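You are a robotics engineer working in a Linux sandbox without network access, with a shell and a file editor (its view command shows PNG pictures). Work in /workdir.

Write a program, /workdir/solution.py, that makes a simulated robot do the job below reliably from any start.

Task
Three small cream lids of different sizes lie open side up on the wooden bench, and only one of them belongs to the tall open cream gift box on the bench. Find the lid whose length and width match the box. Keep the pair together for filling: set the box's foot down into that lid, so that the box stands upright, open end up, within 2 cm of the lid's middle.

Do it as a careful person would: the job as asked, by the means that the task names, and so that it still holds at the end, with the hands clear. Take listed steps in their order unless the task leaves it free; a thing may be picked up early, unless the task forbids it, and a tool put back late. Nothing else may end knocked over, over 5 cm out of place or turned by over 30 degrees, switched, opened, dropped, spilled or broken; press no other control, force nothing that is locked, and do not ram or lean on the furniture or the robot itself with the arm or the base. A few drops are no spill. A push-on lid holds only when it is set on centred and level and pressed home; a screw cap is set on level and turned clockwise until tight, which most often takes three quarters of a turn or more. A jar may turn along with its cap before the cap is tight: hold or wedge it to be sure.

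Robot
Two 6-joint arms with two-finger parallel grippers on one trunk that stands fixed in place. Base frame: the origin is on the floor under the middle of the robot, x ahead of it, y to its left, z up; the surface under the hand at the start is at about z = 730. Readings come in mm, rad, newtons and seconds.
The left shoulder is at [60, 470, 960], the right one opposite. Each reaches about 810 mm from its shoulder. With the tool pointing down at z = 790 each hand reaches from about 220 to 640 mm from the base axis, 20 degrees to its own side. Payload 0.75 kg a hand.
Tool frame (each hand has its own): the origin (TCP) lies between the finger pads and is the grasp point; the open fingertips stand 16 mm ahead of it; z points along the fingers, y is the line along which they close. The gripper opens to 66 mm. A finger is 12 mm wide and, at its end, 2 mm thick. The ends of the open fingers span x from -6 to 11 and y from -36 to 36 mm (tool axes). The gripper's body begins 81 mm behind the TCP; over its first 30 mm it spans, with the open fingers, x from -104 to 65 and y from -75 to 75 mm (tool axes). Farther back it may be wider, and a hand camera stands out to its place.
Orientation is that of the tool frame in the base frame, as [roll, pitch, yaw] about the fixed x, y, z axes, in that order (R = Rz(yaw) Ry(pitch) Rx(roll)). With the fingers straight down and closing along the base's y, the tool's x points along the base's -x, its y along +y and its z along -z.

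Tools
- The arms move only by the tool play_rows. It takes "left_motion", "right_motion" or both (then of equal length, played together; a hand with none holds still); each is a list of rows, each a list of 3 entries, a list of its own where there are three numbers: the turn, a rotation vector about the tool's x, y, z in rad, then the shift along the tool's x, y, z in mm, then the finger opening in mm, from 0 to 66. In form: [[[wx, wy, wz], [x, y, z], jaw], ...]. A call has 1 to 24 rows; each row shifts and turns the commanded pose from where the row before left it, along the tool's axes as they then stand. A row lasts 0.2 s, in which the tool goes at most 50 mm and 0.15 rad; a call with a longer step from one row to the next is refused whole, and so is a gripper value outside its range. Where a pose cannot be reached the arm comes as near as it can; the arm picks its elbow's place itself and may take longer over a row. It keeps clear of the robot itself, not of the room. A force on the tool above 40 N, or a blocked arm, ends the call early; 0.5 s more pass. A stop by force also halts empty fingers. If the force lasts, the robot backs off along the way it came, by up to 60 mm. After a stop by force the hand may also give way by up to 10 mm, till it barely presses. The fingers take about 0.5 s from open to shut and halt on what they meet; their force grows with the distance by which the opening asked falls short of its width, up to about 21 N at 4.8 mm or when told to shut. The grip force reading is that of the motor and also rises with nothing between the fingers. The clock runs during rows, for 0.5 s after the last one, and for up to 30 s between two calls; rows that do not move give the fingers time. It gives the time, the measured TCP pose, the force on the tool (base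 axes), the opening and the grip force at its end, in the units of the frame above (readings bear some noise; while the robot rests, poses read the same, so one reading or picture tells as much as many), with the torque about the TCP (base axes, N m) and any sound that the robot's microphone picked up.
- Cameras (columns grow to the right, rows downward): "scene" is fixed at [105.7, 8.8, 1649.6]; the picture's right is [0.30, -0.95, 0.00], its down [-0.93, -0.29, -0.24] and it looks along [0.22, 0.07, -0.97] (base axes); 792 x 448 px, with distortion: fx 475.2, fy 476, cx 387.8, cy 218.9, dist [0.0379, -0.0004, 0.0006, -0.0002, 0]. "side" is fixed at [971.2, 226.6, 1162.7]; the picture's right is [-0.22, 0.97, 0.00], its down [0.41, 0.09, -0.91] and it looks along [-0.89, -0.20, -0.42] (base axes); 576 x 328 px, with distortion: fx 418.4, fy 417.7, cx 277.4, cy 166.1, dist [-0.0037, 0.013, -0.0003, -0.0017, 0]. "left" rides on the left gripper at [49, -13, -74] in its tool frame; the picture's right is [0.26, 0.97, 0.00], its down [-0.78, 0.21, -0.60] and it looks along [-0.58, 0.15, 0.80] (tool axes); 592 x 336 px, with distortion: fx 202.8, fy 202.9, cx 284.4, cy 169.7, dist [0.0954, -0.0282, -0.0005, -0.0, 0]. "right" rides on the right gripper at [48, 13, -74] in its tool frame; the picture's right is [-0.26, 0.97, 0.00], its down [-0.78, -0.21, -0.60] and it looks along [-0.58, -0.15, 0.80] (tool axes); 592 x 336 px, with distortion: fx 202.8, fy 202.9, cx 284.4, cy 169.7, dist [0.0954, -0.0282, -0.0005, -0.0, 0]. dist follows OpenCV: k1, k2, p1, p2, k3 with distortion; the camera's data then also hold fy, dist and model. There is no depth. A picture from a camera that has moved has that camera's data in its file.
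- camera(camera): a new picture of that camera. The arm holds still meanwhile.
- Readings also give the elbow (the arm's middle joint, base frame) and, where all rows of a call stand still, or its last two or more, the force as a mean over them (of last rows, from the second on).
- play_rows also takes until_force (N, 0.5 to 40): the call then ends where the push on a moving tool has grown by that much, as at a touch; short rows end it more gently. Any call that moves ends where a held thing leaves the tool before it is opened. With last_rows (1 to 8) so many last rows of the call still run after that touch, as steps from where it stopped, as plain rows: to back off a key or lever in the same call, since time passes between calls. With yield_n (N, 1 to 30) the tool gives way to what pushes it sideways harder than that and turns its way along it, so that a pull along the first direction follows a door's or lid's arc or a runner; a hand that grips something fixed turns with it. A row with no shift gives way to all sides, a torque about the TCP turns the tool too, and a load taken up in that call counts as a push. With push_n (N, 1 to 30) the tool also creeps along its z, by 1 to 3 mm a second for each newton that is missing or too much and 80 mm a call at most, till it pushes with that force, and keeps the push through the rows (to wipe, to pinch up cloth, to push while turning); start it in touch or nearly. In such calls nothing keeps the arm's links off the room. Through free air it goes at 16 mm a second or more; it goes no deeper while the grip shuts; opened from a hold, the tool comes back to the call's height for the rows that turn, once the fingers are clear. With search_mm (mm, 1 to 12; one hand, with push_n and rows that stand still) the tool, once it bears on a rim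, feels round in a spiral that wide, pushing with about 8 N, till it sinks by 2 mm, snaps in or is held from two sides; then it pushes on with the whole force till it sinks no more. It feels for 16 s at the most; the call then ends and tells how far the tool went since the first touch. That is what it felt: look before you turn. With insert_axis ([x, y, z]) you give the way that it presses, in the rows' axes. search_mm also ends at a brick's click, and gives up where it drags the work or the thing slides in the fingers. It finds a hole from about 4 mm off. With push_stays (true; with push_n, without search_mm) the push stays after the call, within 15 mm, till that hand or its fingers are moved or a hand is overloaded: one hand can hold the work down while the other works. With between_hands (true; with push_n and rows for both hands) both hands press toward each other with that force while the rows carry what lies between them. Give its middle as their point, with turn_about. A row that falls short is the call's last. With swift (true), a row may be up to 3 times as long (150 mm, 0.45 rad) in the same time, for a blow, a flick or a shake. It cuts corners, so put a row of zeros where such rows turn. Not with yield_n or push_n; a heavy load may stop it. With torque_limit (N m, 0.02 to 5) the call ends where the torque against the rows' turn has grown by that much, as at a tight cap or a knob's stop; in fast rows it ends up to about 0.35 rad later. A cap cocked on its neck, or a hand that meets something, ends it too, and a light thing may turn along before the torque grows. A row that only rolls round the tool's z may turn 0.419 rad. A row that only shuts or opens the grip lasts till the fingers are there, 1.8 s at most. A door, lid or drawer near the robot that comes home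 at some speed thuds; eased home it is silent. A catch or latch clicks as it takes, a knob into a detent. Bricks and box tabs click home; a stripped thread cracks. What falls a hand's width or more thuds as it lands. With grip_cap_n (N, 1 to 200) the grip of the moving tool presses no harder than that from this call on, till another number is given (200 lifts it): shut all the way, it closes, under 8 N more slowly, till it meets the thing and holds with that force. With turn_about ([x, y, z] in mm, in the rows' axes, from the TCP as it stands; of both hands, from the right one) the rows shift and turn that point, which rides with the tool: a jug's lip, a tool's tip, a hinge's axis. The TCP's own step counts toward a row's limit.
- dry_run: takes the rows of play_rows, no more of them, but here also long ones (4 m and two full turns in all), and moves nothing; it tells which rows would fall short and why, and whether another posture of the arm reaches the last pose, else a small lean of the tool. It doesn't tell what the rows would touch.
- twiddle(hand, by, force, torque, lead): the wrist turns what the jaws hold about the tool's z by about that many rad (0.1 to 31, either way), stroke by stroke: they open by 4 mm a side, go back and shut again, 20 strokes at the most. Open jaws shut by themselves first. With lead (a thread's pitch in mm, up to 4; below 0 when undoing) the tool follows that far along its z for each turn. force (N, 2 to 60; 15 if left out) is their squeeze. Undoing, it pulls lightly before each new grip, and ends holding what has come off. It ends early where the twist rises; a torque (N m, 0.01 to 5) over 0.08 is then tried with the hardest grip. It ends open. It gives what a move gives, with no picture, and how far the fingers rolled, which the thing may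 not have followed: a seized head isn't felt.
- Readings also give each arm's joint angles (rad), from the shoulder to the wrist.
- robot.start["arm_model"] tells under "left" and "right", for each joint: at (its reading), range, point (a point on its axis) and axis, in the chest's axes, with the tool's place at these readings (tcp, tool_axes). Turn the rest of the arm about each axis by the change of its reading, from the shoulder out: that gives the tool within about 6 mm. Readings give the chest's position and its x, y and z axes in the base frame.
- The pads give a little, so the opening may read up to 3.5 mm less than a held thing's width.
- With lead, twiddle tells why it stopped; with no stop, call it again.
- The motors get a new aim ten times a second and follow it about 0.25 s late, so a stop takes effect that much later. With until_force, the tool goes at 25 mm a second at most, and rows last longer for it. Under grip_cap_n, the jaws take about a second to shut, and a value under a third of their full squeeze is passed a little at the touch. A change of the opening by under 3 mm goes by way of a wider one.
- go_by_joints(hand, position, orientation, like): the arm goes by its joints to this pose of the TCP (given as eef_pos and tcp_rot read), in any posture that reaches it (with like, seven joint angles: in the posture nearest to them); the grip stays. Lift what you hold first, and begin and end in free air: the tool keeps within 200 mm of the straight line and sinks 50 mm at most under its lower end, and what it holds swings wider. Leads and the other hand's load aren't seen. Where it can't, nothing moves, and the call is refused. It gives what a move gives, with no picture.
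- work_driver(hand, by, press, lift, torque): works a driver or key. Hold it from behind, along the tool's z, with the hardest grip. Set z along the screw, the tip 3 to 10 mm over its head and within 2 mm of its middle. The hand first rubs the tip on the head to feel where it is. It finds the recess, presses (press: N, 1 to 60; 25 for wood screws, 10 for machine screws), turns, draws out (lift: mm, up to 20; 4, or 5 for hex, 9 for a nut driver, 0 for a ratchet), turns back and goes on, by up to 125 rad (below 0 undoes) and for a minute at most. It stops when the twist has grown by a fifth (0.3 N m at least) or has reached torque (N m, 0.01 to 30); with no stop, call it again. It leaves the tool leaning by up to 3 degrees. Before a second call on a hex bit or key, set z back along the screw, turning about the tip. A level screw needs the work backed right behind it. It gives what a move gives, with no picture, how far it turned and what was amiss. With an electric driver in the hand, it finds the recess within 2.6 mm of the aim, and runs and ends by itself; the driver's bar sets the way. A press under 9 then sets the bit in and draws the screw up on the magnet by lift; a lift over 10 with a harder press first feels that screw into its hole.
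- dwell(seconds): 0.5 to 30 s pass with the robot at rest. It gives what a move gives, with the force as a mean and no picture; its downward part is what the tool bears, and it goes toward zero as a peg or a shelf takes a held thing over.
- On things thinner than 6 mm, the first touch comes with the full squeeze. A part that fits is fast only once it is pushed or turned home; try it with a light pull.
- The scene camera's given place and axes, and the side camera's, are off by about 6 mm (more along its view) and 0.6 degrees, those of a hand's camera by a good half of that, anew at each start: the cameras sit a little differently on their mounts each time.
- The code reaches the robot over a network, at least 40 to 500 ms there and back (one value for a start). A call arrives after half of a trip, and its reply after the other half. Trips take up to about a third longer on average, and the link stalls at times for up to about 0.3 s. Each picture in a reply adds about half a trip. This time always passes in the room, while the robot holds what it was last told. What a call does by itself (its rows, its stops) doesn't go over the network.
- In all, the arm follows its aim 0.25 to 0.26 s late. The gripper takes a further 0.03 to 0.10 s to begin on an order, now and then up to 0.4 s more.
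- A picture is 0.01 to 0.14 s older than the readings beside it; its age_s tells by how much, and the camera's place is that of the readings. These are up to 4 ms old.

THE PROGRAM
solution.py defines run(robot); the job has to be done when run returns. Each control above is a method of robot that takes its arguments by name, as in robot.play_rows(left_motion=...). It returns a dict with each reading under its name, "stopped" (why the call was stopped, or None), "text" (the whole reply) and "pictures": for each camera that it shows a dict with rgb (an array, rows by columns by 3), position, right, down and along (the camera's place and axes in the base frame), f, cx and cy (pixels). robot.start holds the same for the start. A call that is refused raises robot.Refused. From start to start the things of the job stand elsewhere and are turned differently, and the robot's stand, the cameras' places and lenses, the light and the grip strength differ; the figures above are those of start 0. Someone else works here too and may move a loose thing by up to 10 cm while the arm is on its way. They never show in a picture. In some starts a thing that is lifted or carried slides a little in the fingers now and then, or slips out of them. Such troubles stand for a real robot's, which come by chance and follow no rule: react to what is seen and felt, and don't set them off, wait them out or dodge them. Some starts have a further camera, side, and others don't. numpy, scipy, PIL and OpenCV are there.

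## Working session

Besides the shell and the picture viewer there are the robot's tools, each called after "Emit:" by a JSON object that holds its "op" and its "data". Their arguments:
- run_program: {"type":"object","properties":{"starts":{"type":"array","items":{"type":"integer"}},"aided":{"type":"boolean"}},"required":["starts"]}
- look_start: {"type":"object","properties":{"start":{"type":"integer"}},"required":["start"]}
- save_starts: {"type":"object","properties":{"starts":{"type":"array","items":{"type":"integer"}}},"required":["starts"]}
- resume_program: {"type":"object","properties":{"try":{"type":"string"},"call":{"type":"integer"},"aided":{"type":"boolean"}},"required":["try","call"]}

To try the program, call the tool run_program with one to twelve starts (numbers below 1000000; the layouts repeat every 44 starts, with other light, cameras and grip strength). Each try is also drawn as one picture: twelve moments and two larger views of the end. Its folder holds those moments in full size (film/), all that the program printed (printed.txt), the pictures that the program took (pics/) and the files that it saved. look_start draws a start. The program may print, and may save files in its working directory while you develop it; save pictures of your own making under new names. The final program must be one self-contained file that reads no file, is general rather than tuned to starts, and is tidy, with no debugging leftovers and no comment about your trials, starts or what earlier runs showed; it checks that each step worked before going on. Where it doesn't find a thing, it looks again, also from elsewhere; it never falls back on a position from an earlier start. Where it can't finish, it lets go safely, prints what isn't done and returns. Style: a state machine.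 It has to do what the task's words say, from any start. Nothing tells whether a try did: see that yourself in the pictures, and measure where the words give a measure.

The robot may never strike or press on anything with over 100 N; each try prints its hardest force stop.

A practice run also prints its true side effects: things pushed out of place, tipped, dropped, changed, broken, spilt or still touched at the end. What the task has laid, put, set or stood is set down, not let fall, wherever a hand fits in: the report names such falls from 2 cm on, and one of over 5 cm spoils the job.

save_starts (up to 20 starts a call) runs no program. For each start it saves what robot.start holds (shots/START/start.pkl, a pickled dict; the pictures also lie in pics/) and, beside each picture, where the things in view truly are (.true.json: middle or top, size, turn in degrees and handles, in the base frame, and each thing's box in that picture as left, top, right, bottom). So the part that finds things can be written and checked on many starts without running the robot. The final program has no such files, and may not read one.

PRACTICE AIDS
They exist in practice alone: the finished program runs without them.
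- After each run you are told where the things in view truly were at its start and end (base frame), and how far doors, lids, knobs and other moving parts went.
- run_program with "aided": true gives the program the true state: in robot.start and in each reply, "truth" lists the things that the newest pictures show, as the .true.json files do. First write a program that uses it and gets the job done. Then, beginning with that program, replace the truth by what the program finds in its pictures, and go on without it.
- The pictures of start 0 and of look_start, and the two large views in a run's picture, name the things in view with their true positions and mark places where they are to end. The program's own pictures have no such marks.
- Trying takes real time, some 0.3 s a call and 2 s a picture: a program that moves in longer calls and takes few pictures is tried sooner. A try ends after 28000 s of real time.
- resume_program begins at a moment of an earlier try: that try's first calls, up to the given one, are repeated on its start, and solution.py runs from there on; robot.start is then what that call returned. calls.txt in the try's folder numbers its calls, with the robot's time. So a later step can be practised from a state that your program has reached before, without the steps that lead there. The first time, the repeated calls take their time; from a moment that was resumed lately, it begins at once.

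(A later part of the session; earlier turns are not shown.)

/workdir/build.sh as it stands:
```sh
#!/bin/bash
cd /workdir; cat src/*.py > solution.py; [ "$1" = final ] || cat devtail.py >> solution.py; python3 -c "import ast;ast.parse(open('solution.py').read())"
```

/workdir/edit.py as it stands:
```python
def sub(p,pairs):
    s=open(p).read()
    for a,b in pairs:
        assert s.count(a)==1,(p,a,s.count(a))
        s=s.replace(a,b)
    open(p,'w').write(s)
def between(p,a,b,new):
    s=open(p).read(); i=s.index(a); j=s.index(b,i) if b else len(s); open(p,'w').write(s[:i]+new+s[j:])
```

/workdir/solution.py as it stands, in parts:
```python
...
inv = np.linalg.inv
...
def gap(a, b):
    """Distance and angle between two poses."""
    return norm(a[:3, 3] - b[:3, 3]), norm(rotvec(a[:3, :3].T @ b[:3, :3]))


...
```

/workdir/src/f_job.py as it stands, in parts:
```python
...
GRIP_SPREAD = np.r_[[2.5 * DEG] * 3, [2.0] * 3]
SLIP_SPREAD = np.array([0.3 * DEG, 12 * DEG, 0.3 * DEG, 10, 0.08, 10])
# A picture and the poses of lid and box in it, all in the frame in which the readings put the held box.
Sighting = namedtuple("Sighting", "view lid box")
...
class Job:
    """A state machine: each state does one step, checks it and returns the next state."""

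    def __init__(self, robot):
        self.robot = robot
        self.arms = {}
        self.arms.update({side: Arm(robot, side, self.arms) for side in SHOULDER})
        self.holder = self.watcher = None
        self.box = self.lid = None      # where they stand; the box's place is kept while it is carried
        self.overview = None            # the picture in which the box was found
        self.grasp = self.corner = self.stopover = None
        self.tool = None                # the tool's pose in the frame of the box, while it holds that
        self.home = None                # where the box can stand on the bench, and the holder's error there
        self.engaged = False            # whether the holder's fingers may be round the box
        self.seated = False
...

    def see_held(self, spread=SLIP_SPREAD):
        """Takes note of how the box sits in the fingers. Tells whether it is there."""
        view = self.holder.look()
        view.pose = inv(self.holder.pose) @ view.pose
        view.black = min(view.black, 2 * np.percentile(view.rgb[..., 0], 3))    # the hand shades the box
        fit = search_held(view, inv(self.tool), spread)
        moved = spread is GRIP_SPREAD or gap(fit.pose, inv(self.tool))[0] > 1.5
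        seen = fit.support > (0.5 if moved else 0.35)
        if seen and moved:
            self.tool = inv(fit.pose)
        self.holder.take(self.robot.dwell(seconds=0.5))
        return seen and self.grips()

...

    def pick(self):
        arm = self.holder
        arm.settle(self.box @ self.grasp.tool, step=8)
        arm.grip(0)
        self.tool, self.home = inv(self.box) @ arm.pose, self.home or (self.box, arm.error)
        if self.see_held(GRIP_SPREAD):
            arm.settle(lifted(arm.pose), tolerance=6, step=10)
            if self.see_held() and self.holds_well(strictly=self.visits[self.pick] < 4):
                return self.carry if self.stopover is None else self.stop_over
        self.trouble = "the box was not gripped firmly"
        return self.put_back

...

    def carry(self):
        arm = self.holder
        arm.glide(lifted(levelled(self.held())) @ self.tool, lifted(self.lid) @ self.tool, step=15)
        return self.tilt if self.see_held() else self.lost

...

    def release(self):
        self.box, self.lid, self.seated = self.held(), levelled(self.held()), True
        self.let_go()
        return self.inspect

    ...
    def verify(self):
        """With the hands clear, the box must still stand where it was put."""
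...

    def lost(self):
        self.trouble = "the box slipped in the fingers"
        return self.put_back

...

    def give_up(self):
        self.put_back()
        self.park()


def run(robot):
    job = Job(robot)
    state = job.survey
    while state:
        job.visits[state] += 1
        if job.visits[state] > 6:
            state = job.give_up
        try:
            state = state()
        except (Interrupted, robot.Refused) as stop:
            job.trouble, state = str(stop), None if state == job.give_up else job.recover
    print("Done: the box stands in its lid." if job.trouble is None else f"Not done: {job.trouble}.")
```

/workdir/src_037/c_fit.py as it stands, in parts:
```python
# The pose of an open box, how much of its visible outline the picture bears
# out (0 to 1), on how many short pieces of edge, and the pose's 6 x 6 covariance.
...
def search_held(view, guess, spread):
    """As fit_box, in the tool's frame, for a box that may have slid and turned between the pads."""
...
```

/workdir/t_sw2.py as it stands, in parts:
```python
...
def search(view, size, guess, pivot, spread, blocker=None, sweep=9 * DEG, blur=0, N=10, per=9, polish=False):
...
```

Emit:
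{"op": "run_program", "data": {"starts": [111,96,98], "aided": true}}

```text
start 111: the program ran to its end; ended at 185 s after 85 calls; force stops 0; side effects: none; picture: runs/039_start111/film.png
truly, at the start (base frame, mm): wide gift box middle [419.0, 16.0, 786.0], turned -45.0 degrees; wide gift box lid middle [590.0, -33.0, 741.0], turned -36.0 degrees; slim gift box lid middle [391.0, 165.0, 741.0], turned -45.0 degrees; front left blank near short wall middle [409.0, 277.0, 731.0], turned to 0.0 degrees (shut 0.0, open 90.0); front right blank near short wall middle [524.0, 163.0, 731.0], turned to 0.0 degrees (shut 0.0, open 90.0); maroon gift box lid middle [504.0, -132.0, 736.0], turned -45.0 degrees; front left blank right long wall middle [497.0, 285.0, 731.0], turned to 0.0 degrees (shut 0.0, open 90.0); front right blank left long wall middle [533.0, 251.0, 731.0], turned to 0.0 degrees (shut 0.0, open 90.0); box blank middle [452.0, 325.0, 731.0], turned -42.0 degrees; box blank middle [573.0, 205.0, 731.0], turned -49.0 degrees; front left blank left long wall middle [408.0, 366.0, 731.0], turned to 0.0 degrees (shut 0.0, open 90.0); front right blank right long wall middle [612.0, 160.0, 731.0], turned to 0.0 degrees (shut 0.0, open 90.0); front left blank far short wall middle [496.0, 374.0, 731.0], turned to 0.0 degrees (shut 0.0, open 90.0); front right blank far short wall middle [622.0, 248.0, 731.0], turned to 0.0 degrees (shut 0.0, open 90.0); batch card middle [304.0, 431.0, 731.0], turned -45.0 degrees; taped tray middle [675.0, 89.0, 739.0], turned -41.0 degrees
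truly, at the end (base frame, mm): wide gift box middle [591.0, -21.0, 788.0], turned -38.0 degrees; wide gift box lid middle [590.0, -22.0, 741.0], turned -38.0 degrees; batch card middle [304.0, 431.0, 731.0], turned -45.0 degrees; ink pad middle [240.0, 580.0, 738.0], turned -45.0 degrees; front left blank left long wall middle [408.0, 366.0, 731.0], turned to 0.0 degrees (shut 0.0, open 90.0); box blank middle [452.0, 325.0, 731.0], turned -42.0 degrees; front left blank near short wall middle [409.0, 277.0, 731.0], turned to 0.0 degrees (shut 0.0, open 90.0); front left blank far short wall middle [496.0, 374.0, 731.0], turned to 0.0 degrees (shut 0.0, open 90.0); top bench blank near short wall middle [564.0, 433.0, 735.0], turned to -0.0 degrees (shut 0.0, open 90.0); front left blank right long wall middle [497.0, 285.0, 731.0], turned to 0.0 degrees (shut 0.0, open 90.0)
truly, parts that move: front left blank near short wall turns from 0 (shut) to 90 (open) degrees: 0 at the start, 0 to 0 on the way, 0 at the end; front right blank near short wall turns from 0 (shut) to 90 (open) degrees: 0 at the start, 0 to 0 on the way, 0 at the end; front left blank right long wall turns from 0 (shut) to 90 (open) degrees: 0 at the start, 0 to 0 on the way, 0 at the end; front right blank left long wall turns from 0 (shut) to 90 (open) degrees: 0 at the start, 0 to 0 on the way, 0 at the end; front left blank left long wall turns from 0 (shut) to 90 (open) degrees: 0 at the start, 0 to 0 on the way, 0 at the end; front right blank right long wall turns from 0 (shut) to 90 (open) degrees: 0 at the start, 0 to 0 on the way, 0 at the end; front left blank far short wall turns from 0 (shut) to 90 (open) degrees: 0 at the start, 0 to 0 on the way, 0 at the end; front right blank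 far short wall turns from 0 (shut) to 90 (open) degrees: 0 at the start, 0 to 0 on the way, 0 at the end
Done: the box stands in its lid.
survey plan approach pick stop_over put_back survey plan approach pick carry tilt measure enter seat release inspect verify

start 96: the program ran to its end; ended at 162 s after 83 calls; force stops 0; side effects: none; picture: runs/039_start96/film.png
truly, at the start (base frame, mm): wide gift box middle [409.0, 52.0, 786.0], turned -45.0 degrees; wide gift box lid middle [604.0, -98.0, 741.0], turned 115.0 degrees; slim gift box lid middle [320.0, 164.0, 741.0], turned -45.0 degrees; front right blank near short wall middle [453.0, 162.0, 731.0], turned to 0.0 degrees (shut 0.0, open 90.0); front left blank near short wall middle [338.0, 277.0, 731.0], turned to 0.0 degrees (shut 0.0, open 90.0); front right blank left long wall middle [463.0, 250.0, 731.0], turned to 0.0 degrees (shut 0.0, open 90.0); front left blank right long wall middle [427.0, 285.0, 731.0], turned to 0.0 degrees (shut 0.0, open 90.0); box blank middle [502.0, 205.0, 731.0], turned -49.0 degrees; box blank middle [382.0, 325.0, 731.0], turned -42.0 degrees; front right blank right long wall middle [541.0, 160.0, 731.0], turned to 0.0 degrees (shut 0.0, open 90.0); front right blank far short wall middle [551.0, 248.0, 731.0], turned to 0.0 degrees (shut 0.0, open 90.0); front left blank left long wall middle [337.0, 365.0, 731.0], turned to 0.0 degrees (shut 0.0, open 90.0); maroon gift box lid middle [433.0, -133.0, 736.0], turned -45.0 degrees; front left blank far short wall middle [425.0, 374.0, 731.0], turned to 0.0 degrees (shut 0.0, open 90.0); rear right blank near short wall middle [588.0, 296.0, 731.0], turned to 0.0 degrees (shut 0.0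, open 90.0); taped tray middle [605.0, 88.0, 739.0], turned -41.0 degrees
truly, at the end (base frame, mm): wide gift box middle [592.0, -89.0, 788.0], turned -65.0 degrees; wide gift box lid middle [592.0, -90.0, 741.0], turned 115.0 degrees; batch card middle [233.0, 431.0, 731.0], turned -45.0 degrees; bone folder middle [329.0, 520.0, 733.0], turned -37.0 degrees; front left blank left long wall middle [337.0, 365.0, 731.0], turned to 0.0 degrees (shut 0.0, open 90.0); ink pad middle [170.0, 580.0, 738.0], turned -45.0 degrees; front left blank far short wall middle [425.0, 374.0, 731.0], turned to 0.0 degrees (shut 0.0, open 90.0); box blank middle [382.0, 325.0, 731.0], turned -42.0 degrees; banded bundle of 20 blanks middle [445.0, 615.0, 750.0], turned -43.0 degrees; front left blank near short wall middle [338.0, 277.0, 731.0], turned to 0.0 degrees (shut 0.0, open 90.0); top bench blank near short wall middle [493.0, 433.0, 735.0], turned to -0.0 degrees (shut 0.0, open 90.0); middle bench blank near short wall middle [491.0, 435.0, 733.0], turned to 0.0 degrees (shut 0.0, open 90.0); top bench blank left long wall middle [493.0, 522.0, 735.0], turned to -0.0 degrees (shut 0.0, open 90.0); bottom bench blank near short wall middle [492.0, 434.0, 731.0], turned to 0.0 degrees (shut 0.0, open 90.0); front left blank right long wall middle [427.0, 285.0, 731.0], turned to 0.0 degrees (shut 0.0, open 90.0); box blank middle [537.0, 481.0, 735.0], turned -43.0 degrees
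truly, parts that move: front right blank near short wall turns from 0 (shut) to 90 (open) degrees: 0 at the start, 0 to 0 on the way, 0 at the end; front left blank near short wall turns from 0 (shut) to 90 (open) degrees: 0 at the start, 0 to 0 on the way, 0 at the end; front right blank left long wall turns from 0 (shut) to 90 (open) degrees: 0 at the start, 0 to 0 on the way, 0 at the end; front left blank right long wall turns from 0 (shut) to 90 (open) degrees: 0 at the start, 0 to 0 on the way, 0 at the end; front right blank right long wall turns from 0 (shut) to 90 (open) degrees: 0 at the start, 0 to 0 on the way, 0 at the end; front right blank far short wall turns from 0 (shut) to 90 (open) degrees: 0 at the start, 0 to 0 on the way, 0 at the end; front left blank left long wall turns from 0 (shut) to 90 (open) degrees: 0 at the start, 0 to 0 on the way, 0 at the end; front left blank far short wall turns from 0 (shut) to 90 (open) degrees: 0 at the start, 0 to 0 on the way, 0 at the end
Done: the box stands in its lid.
survey plan approach pick stop_over put_back survey plan approach pick carry tilt measure enter seat release inspect verify

start 98: the program ran to its end; ended at 175 s after 87 calls; force stops 0; side effects: none; picture: runs/039_start98/film.png
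truly, at the start (base frame, mm): wide gift box middle [467.0, 132.0, 786.0], turned -45.0 degrees; wide gift box lid middle [559.0, 19.0, 741.0], turned -76.0 degrees; slim gift box lid middle [355.0, 200.0, 741.0], turned -45.0 degrees; maroon gift box lid middle [468.0, -97.0, 736.0], turned -45.0 degrees; front left blank near short wall middle [374.0, 312.0, 731.0], turned to 0.0 degrees (shut 0.0, open 90.0); front right blank near short wall middle [488.0, 198.0, 731.0], turned to 0.0 degrees (shut 0.0, open 90.0); front left blank right long wall middle [462.0, 321.0, 731.0], turned to 0.0 degrees (shut 0.0, open 90.0); front right blank left long wall middle [498.0, 286.0, 731.0], turned to 0.0 degrees (shut 0.0, open 90.0); box blank middle [417.0, 361.0, 731.0], turned -42.0 degrees; box blank middle [537.0, 241.0, 731.0], turned -49.0 degrees; front left blank left long wall middle [372.0, 401.0, 731.0], turned to 0.0 degrees (shut 0.0, open 90.0); front left blank far short wall middle [461.0, 409.0, 731.0], turned to 0.0 degrees (shut 0.0, open 90.0); front right blank right long wall middle [577.0, 195.0, 731.0], turned to 0.0 degrees (shut 0.0, open 90.0); front right blank far short wall middle [586.0, 283.0, 731.0], turned to 0.0 degrees (shut 0.0, open 90.0); batch card middle [269.0, 467.0, 731.0], turned -45.0 degrees; rear right blank near short wall middle [624.0, 331.0, 731.0], turned to 0.0 degrees (shut 0.0, open 90.0)
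truly, at the end (base frame, mm): wide gift box middle [550.0, -1.0, 788.0], turned -76.0 degrees; wide gift box lid middle [551.0, 0.0, 741.0], turned -76.0 degrees; batch card middle [269.0, 467.0, 731.0], turned -45.0 degrees; bone folder middle [364.0, 555.0, 733.0], turned -37.0 degrees; front left blank left long wall middle [372.0, 401.0, 731.0], turned to 0.0 degrees (shut 0.0, open 90.0); ink pad middle [205.0, 615.0, 738.0], turned -45.0 degrees; box blank middle [417.0, 361.0, 731.0], turned -42.0 degrees; front left blank near short wall middle [374.0, 312.0, 731.0], turned to 0.0 degrees (shut 0.0, open 90.0); front left blank far short wall middle [461.0, 409.0, 731.0], turned to 0.0 degrees (shut 0.0, open 90.0); rubber stamp middle [155.0, 707.0, 769.0], turned -45.0 degrees; front left blank right long wall middle [462.0, 321.0, 731.0], turned to 0.0 degrees (shut 0.0, open 90.0); top bench blank near short wall middle [528.0, 469.0, 735.0], turned to -0.0 degrees (shut 0.0, open 90.0); middle bench blank near short wall middle [527.0, 470.0, 733.0], turned to 0.0 degrees (shut 0.0, open 90.0); banded bundle of 20 blanks middle [481.0, 651.0, 750.0], turned -43.0 degrees; bottom bench blank near short wall middle [527.0, 470.0, 731.0], turned to 0.0 degrees (shut 0.0, open 90.0); top bench blank left long wall middle [529.0, 557.0, 735.0], turned to -0.0 degrees (shut 0.0, open 90.0)
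truly, parts that move: front left blank near short wall turns from 0 (shut) to 90 (open) degrees: 0 at the start, 0 to 0 on the way, 0 at the end; front right blank near short wall turns from 0 (shut) to 90 (open) degrees: 0 at the start, 0 to 0 on the way, 0 at the end; front left blank right long wall turns from 0 (shut) to 90 (open) degrees: 0 at the start, 0 to 0 on the way, 0 at the end; front right blank left long wall turns from 0 (shut) to 90 (open) degrees: 0 at the start, 0 to 0 on the way, 0 at the end; front left blank left long wall turns from 0 (shut) to 90 (open) degrees: 0 at the start, 0 to 0 on the way, 0 at the end; front left blank far short wall turns from 0 (shut) to 90 (open) degrees: 0 at the start, 0 to 0 on the way, 0 at the end; front right blank right long wall turns from 0 (shut) to 90 (open) degrees: 0 at the start, 0 to 0 on the way, 0 at the end; front right blank far short wall turns from 0 (shut) to 90 (open) degrees: 0 at the start, 0 to 0 on the way, 0 at the end
Done: the box stands in its lid.
survey plan approach pick stop_over put_back survey plan approach pick carry tilt measure enter seat release inspect verify
```

```bash
cd /workdir && echo '{}' > inject.json && cp -r src src_039 && python3 - <<'E'
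from edit import *
sub('src/c_fit.py',[('''# The pose of an open box, how much''','''# ------------------------------------------------------------- fitting edges

# The pose of an open box, how much''')])
sub('src/f_job.py',[('''    def see_held(self, spread=SLIP_SPREAD):''','''    def see_held(self, just_gripped=False):'''),
('''        fit = search_held(view, inv(self.tool), spread)
        moved = spread is GRIP_SPREAD or gap(''','''        fit = search_held(view, inv(self.tool), GRIP_SPREAD if just_gripped else SLIP_SPREAD)
        moved = just_gripped or gap('''),
('''self.see_held(GRIP_SPREAD)''','''self.see_held(just_gripped=True)'''),
('''    """A state machine: each state does one step, checks it and returns the next state."""
''','''    """A state machine: each state does one step, checks it and returns the next state.

    When all goes well: survey, plan, approach, pick, carry, tilt, measure, enter, seat, release,
    inspect, verify. The other states lead back to one of these, or end the job.
    """
'''),
('''    def pick(self):
''','''    def pick(self):
        """Grips and lifts the box. After a few goes a poorer hold will do."""
'''),
('''    def carry(self):
''','''    def carry(self):
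        """Takes the box, upright, to above the lid."""
'''),
('''    def release(self):
''','''    def release(self):
        """Leaves the box standing in the lid."""
'''),
('''    def lost(self):
''','''    def lost(self):
        """The box has left the fingers, or sits in them in an unknown way."""
'''),
('''    def give_up(self):
''','''    def give_up(self):
        """Sets the box down and clears the hands."""
'''),
('''        if job.visits[state] > 6:''','''        if job.visits[state] > MOST_VISITS:'''),
('''# A picture and the poses of lid''','''MOST_VISITS = 6     # to any one state
# A picture and the poses of lid'''),
])
E
./build.sh final && python3 - <<'E'
import ast,re,collections
s=open('/workdir/solution.py').read(); t=ast.parse(s); L=s.split('\n')
print(len(L),'lines; longest',max(map(len,L)),[i+1 for i,l in enumerate(L) if len(l)>120],'trailing',[i+1 for i,l in enumerate(L) if l!=l.rstrip()])
words=collections.Counter(re.findall(r'[A-Za-z_]\w*',re.sub(r'#.*|""".*?"""','',s)))
names=set()
for n in ast.walk(t):
    if isinstance(n,(ast.FunctionDef,ast.ClassDef)): names.add(n.name)
    if isinstance(n,ast.Name) and isinstance(n.ctx,ast.Store): names.add(n.id)
    if isinstance(n,ast.Attribute) and isinstance(n.ctx,ast.Store): names.add(n.attr)
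    if isinstance(n,ast.alias): names.add(n.asname or n.name)
print('unused',[n for n in names if words[n]<2])
for f in ast.walk(t):
    if isinstance(f,ast.FunctionDef):
        st={n.id for n in ast.walk(f) if isinstance(n,ast.Name) and isinstance(n.ctx,ast.Store)}|{a.arg for a in f.args.args}
        ld={n.id for n in ast.walk(f) if isinstance(n,ast.Name) and isinstance(n.ctx,ast.Load)}
        if st-ld-{'_','self'}: print('unused local',f.name,st-ld-{'_','self'})
for i,l in enumerate(L):
    if re.match(r'(def|class) |# -{5}',l) and (L[i-1] or L[i-2]) and not L[i-2].startswith('# ---'): print('spacing',i+1,l)
print([l for l in L if re.search(r'open\(|truth|print\(|pickle|dbg|trial|start \d',l)])
E
sed -n '/^# -* the job/,$p' solution.py | sed -n '/^class Job/,$p' | sed -n '1,25p;128,215p'
```

```text
1257 lines; longest 116 [] trailing []
unused ['run']
spacing 855 # ------------------------------------------------------------------- the job
['    trials = []', '            trials.append((score.flat[i], i, pose))', '    trials.sort(key=lambda trial: -trial[0])', '            for _, i, pose in trials[:10]]', '    print("Done: the box stands in its lid." if job.trouble is None else f"Not done: {job.trouble}.")']
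class Job:
    """A state machine: each state does one step, checks it and returns the next state.

    When all goes well: survey, plan, approach, pick, carry, tilt, measure, enter, seat, release,
    inspect, verify. The other states lead back to one of these, or end the job.
    """

    def __init__(self, robot):
        self.robot = robot
        self.arms = {}
        self.arms.update({side: Arm(robot, side, self.arms) for side in SHOULDER})
        self.holder = self.watcher = None
        self.box = self.lid = None      # where they stand; the box's place is kept while it is carried
        self.overview = None            # the picture in which the box was found
        self.grasp = self.corner = self.stopover = None
        self.tool = None                # the tool's pose in the frame of the box, while it holds that
        self.home = None                # where the box can stand on the bench, and the holder's error there
        self.engaged = False            # whether the holder's fingers may be round the box
        self.seated = False
        self.trouble = None
        self.visits = Counter()

    # ---- looking

    def overviews(self):
        self.engaged = False

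    def park(self):
        if self.engaged:
            self.let_go()
        for arm in (self.watcher, *self.arms.values()):
            if arm is not None and abs(arm.joints - PARKED).max() > 0.1:
                if arm is self.holder:
                    arm.swing(raised_shoulder(arm.joints))
                arm.swing(PARKED)

    # ---- states

    def survey(self):
        """Finds the box and the lid that matches it, with the arms out of the way."""
        self.seated = False
        self.park()
        box = lid = None
        for view in self.overviews():
            box_here, lid_here = identify(view)
            if box is None:
                box, self.overview = box_here, view
            if lid is None:
                lid = lid_here
            if box is not None and lid is not None:
                self.box, self.lid = box, lid
                return self.plan
            if box is not None and self.home is not None and gap(box, self.lid)[0] < 35:
                self.box = self.lid = facing_like(box, self.lid)    # it stands on the lid and hides that
                return self.approach
        self.trouble = f"the {'box' if box is None else 'matching lid'} was not found"
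        return self.survey

    def plan(self):
        """Chooses the hand and its grasp, and a stopover if the box stands badly for reaching the lid."""
        direct = plan_transfer(self.box, self.lid)
        detour = plan_stopover(self.overview, self.box, self.lid, direct.cost - STOPOVER_COST)
        _, side, self.grasp, start, end = detour or direct
        if side is None:
            self.trouble = "no hand can take the box to the lid"
            return self.survey
        self.box, self.home = start, None
        self.lid, self.stopover = (self.lid, end) if detour else (end, None)
        self.holder, self.watcher = self.arms[side], self.arms["left" if side == "right" else "right"]
        self.holder.error = self.watcher.error = np.eye(4)
        return self.approach

    def approach(self):
        """Brings the open fingers down round the box, sighting it at each stage."""
        arm, grasp = self.holder, self.grasp
        above = arm.joints_at(self.box @ backed_off(grasp, 45))
        arm.jaw = OPEN
        arm.swing(raised_shoulder(above))
        arm.swing(above)
        seen = self.sight_box(HAND_SPREAD, 11 * DEG)
        arm.jaw, self.engaged = grasp.opening, seen
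        for pose in (backed_off(grasp, 20), backed_off(grasp, 6), grasp.tool):
            if seen:
                arm.settle(self.box @ pose, step=10)
                seen = self.sight_box(HAND_SPREAD / 2, 5 * DEG)
        if not seen:
            self.trouble = "the box was not where it had been seen"
            return self.survey
        return self.pick

    def pick(self):
        """Grips and lifts the box. After a few goes a poorer hold will do."""
        arm = self.holder
        arm.settle(self.box @ self.grasp.tool, step=8)
        arm.grip(0)
        self.tool, self.home = inv(self.box) @ arm.pose, self.home or (self.box, arm.error)
        if self.see_held(just_gripped=True):
            arm.settle(lifted(arm.pose), tolerance=6, step=10)
            if self.see_held() and self.holds_well(strictly=self.visits[self.pick] < 4):
                return self.carry if self.stopover is None else self.stop_over
        self.trouble = "the box was not gripped firmly"
        return self.put_back

    def stop_over(self):
        """Gives the box a new home on the bench, from where it is easier to take to the lid."""
        self.home = (self.stopover, self.holder.error)
        return self.put_back

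    def carry(self):
        """Takes the box, upright, to above the lid."""
        arm = self.holder
        arm.glide(lifted(levelled(self.held())) @ self.tool, lifted(self.lid) @ self.tool, step=15)
        return self.tilt if self.see_held() else self.lost
```

```bash
cd /workdir && python3 - <<'E'
from edit import *
sub('src/f_job.py',[('''        _, side, self.grasp, start, end = detour or direct
''','''        _, side, grasp, start, end = detour or direct
'''),('''        self.box, self.home = start, None
''','''        self.grasp, self.box, self.home = grasp, start, None
''')])
between('src/f_job.py','def run(robot):',None,'''def run(robot):
    job = Job(robot)
    state = job.survey
    while state:
        job.visits[state] += 1
        if job.visits[state] > MOST_VISITS:
            state = None if state == job.give_up else job.give_up
            continue
        try:
            state = state()
        except (Interrupted, robot.Refused) as stop:
            job.trouble = str(stop)
            state = job.give_up if state == job.give_up else job.recover
    print("Done: the box stands in its lid." if job.trouble is None else f"Not done: {job.trouble}.")
''')
sub('src/c_fit.py',[('    trials = []\n','    starts = []\n'),('trials.append(','starts.append('),('trials.sort(key=lambda trial: -trial[0])','starts.sort(key=lambda start: -start[0])'),('in trials[:10]','in starts[:10]')])
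s=open('src/e_plan.py').read().rstrip('\n')+'\n\n\n'; open('src/e_plan.py','w').write(s)
E
./build.sh
```

```text
(no output)
```

Emit:
{"op": "run_program", "data": {"starts": [777000], "aided": true}}

```text
start 777000: the program ran to its end; ended at 131 s after 55 calls; force stops 0; side effects: none; picture: runs/040_start777000/film.png
truly, at the start (base frame, mm): wide gift box middle [531.0, 16.0, 786.0], turned -45.0 degrees; wide gift box lid middle [402.0, -2.0, 741.0], turned -134.0 degrees; slim gift box lid middle [320.0, 164.0, 741.0], turned -45.0 degrees; front right blank near short wall middle [453.0, 162.0, 731.0], turned to 0.0 degrees (shut 0.0, open 90.0); front left blank near short wall middle [338.0, 277.0, 731.0], turned to 0.0 degrees (shut 0.0, open 90.0); front right blank left long wall middle [463.0, 250.0, 731.0], turned to 0.0 degrees (shut 0.0, open 90.0); front left blank right long wall middle [427.0, 285.0, 731.0], turned to 0.0 degrees (shut 0.0, open 90.0); box blank middle [502.0, 205.0, 731.0], turned -49.0 degrees; box blank middle [382.0, 325.0, 731.0], turned -42.0 degrees; front right blank right long wall middle [541.0, 160.0, 731.0], turned to 0.0 degrees (shut 0.0, open 90.0); maroon gift box lid middle [433.0, -133.0, 736.0], turned -45.0 degrees; front left blank left long wall middle [337.0, 365.0, 731.0], turned to 0.0 degrees (shut 0.0, open 90.0); front right blank far short wall middle [551.0, 248.0, 731.0], turned to 0.0 degrees (shut 0.0, open 90.0); front left blank far short wall middle [425.0, 374.0, 731.0], turned to 0.0 degrees (shut 0.0, open 90.0); rear right blank near short wall middle [588.0, 296.0, 731.0], turned to 0.0 degrees (shut 0.0, open 90.0); taped tray middle [605.0, 88.0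, 739.0], turned -41.0 degrees
truly, at the end (base frame, mm): wide gift box middle [409.0, 15.0, 788.0], turned -133.0 degrees; wide gift box lid middle [408.0, 15.0, 741.0], turned -133.0 degrees; bone folder middle [329.0, 520.0, 733.0], turned -37.0 degrees; batch card middle [233.0, 431.0, 731.0], turned -45.0 degrees; front left blank left long wall middle [337.0, 365.0, 731.0], turned to 0.0 degrees (shut 0.0, open 90.0); ink pad middle [170.0, 580.0, 738.0], turned -45.0 degrees; front left blank far short wall middle [425.0, 374.0, 731.0], turned to 0.0 degrees (shut 0.0, open 90.0); box blank middle [382.0, 325.0, 731.0], turned -42.0 degrees; banded bundle of 20 blanks middle [445.0, 615.0, 750.0], turned -43.0 degrees; front left blank near short wall middle [338.0, 277.0, 731.0], turned to 0.0 degrees (shut 0.0, open 90.0); top bench blank near short wall middle [493.0, 433.0, 735.0], turned to -0.0 degrees (shut 0.0, open 90.0); middle bench blank near short wall middle [491.0, 435.0, 733.0], turned to 0.0 degrees (shut 0.0, open 90.0); top bench blank left long wall middle [493.0, 522.0, 735.0], turned to -0.0 degrees (shut 0.0, open 90.0); bottom bench blank near short wall middle [492.0, 434.0, 731.0], turned to 0.0 degrees (shut 0.0, open 90.0); front left blank right long wall middle [427.0, 285.0, 731.0], turned to 0.0 degrees (shut 0.0, open 90.0); box blank middle [537.0, 481.0, 735.0], turned -43.0 degrees
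truly, parts that move: front right blank near short wall turns from 0 (shut) to 90 (open) degrees: 0 at the start, 0 to 0 on the way, 0 at the end; front left blank near short wall turns from 0 (shut) to 90 (open) degrees: 0 at the start, 0 to 0 on the way, 0 at the end; front right blank left long wall turns from 0 (shut) to 90 (open) degrees: 0 at the start, 0 to 0 on the way, 0 at the end; front left blank right long wall turns from 0 (shut) to 90 (open) degrees: 0 at the start, 0 to 0 on the way, 0 at the end; front right blank right long wall turns from 0 (shut) to 90 (open) degrees: 0 at the start, 0 to 0 on the way, 0 at the end; front left blank left long wall turns from 0 (shut) to 90 (open) degrees: 0 at the start, 0 to 0 on the way, 0 at the end; front right blank far short wall turns from 0 (shut) to 90 (open) degrees: 0 at the start, 0 to 0 on the way, 0 at the end; front left blank far short wall turns from 0 (shut) to 90 (open) degrees: 0 at the start, 0 to 0 on the way, 0 at the end
Done: the box stands in its lid.
survey plan approach pick carry tilt measure enter seat release inspect verify
```

```bash
cd /workdir && ./build.sh final && cp -r src src_040 && cp solution.py final_040.py && grep -c -E "dbg|DEV|pickle|truth|open\(" solution.py; tail -18 solution.py; md5sum solution.py
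```

```text
0
        self.put_back()
        self.park()


def run(robot):
    job = Job(robot)
    state = job.survey
    while state:
        job.visits[state] += 1
        if job.visits[state] > MOST_VISITS:
            state = None if state == job.give_up else job.give_up
            continue
        try:
            state = state()
        except (Interrupted, robot.Refused) as stop:
            job.trouble = str(stop)
            state = job.give_up if state == job.give_up else job.recover
    print("Done: the box stands in its lid." if job.trouble is None else f"Not done: {job.trouble}.")
2fef6f3cdc0e639151b6194d2175e4a1  solution.py
```

Emit:
{"op": "run_program", "data": {"starts": [32]}}

```text
start 32: the program ran to its end; ended at 127 s after 55 calls; force stops 0; side effects: none; picture: runs/041_start32/film.png
truly, at the start (base frame, mm): wide gift box middle [391.0, -71.0, 786.0], turned -45.0 degrees; wide gift box lid middle [545.0, -124.0, 741.0], turned -29.0 degrees; slim gift box lid middle [355.0, 129.0, 741.0], turned -45.0 degrees; front right blank near short wall middle [488.0, 127.0, 731.0], turned to 0.0 degrees (shut 0.0, open 90.0); front left blank near short wall middle [374.0, 242.0, 731.0], turned to 0.0 degrees (shut 0.0, open 90.0); front left blank right long wall middle [462.0, 250.0, 731.0], turned to 0.0 degrees (shut 0.0, open 90.0); front right blank left long wall middle [498.0, 215.0, 731.0], turned to 0.0 degrees (shut 0.0, open 90.0); maroon gift box lid middle [468.0, -168.0, 736.0], turned -45.0 degrees; box blank middle [537.0, 170.0, 731.0], turned -49.0 degrees; box blank middle [417.0, 290.0, 731.0], turned -42.0 degrees; front right blank right long wall middle [577.0, 124.0, 731.0], turned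 to 0.0 degrees (shut 0.0, open 90.0); front left blank left long wall middle [373.0, 330.0, 731.0], turned to 0.0 degrees (shut 0.0, open 90.0); front right blank far short wall middle [587.0, 212.0, 731.0], turned to 0.0 degrees (shut 0.0, open 90.0); front left blank far short wall middle [461.0, 338.0, 731.0], turned to 0.0 degrees (shut 0.0, open 90.0); taped tray middle [640.0, 53.0, 739.0], turned -41.0 degrees; batch card middle [269.0, 396.0, 731.0], turned -45.0 degrees
truly, at the end (base frame, mm): wide gift box middle [527.0, -120.0, 788.0], turned 153.0 degrees; wide gift box lid middle [528.0, -121.0, 741.0], turned -27.0 degrees; batch card middle [269.0, 396.0, 731.0], turned -45.0 degrees; ink pad middle [205.0, 544.0, 738.0], turned -45.0 degrees; bone folder middle [364.0, 485.0, 733.0], turned -37.0 degrees; rubber stamp middle [156.0, 636.0, 769.0], turned -45.0 degrees; front left blank left long wall middle [373.0, 330.0, 731.0], turned to 0.0 degrees (shut 0.0, open 90.0); banded bundle of 20 blanks middle [481.0, 580.0, 750.0], turned -43.0 degrees; front left blank far short wall middle [461.0, 338.0, 731.0], turned to 0.0 degrees (shut 0.0, open 90.0); box blank middle [417.0, 290.0, 731.0], turned -42.0 degrees; stay tape reel middle [325.0, 721.0, 739.0], turned -45.0 degrees; top bench blank left long wall middle [529.0, 486.0, 735.0], turned to -0.0 degrees (shut 0.0, open 90.0); front left blank near short wall middle [374.0, 242.0, 731.0], turned to 0.0 degrees (shut 0.0, open 90.0); top bench blank near short wall middle [528.0, 398.0, 735.0], turned to -0.0 degrees (shut 0.0, open 90.0); middle bench blank near short wall middle [527.0, 399.0, 733.0], turned to 0.0 degrees (shut 0.0, open 90.0); bottom bench blank near short wall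 middle [528.0, 399.0, 731.0], turned to 0.0 degrees (shut 0.0, open 90.0)
truly, parts that move: front right blank near short wall turns from 0 (shut) to 90 (open) degrees: 0 at the start, 0 to 0 on the way, 0 at the end; front left blank near short wall turns from 0 (shut) to 90 (open) degrees: 0 at the start, 0 to 0 on the way, 0 at the end; front left blank right long wall turns from 0 (shut) to 90 (open) degrees: 0 at the start, 0 to 0 on the way, 0 at the end; front right blank left long wall turns from 0 (shut) to 90 (open) degrees: 0 at the start, 0 to 0 on the way, 0 at the end; front right blank right long wall turns from 0 (shut) to 90 (open) degrees: 0 at the start, 0 to 0 on the way, 0 at the end; front left blank left long wall turns from 0 (shut) to 90 (open) degrees: 0 at the start, 0 to 0 on the way, 0 at the end; front right blank far short wall turns from 0 (shut) to 90 (open) degrees: 0 at the start, 0 to 0 on the way, 0 at the end; front left blank far short wall turns from 0 (shut) to 90 (open) degrees: 0 at the start, 0 to 0 on the way, 0 at the end
Done: the box stands in its lid.
```

```bash
cd /workdir && md5sum solution.py final_040.py && wc -l solution.py && ls runs | tail -5
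```

```text
2fef6f3cdc0e639151b6194d2175e4a1  solution.py
2fef6f3cdc0e639151b6194d2175e4a1  final_040.py
1260 solution.py
039_start111
039_start96
039_start98
040_start777000
041_start32
```

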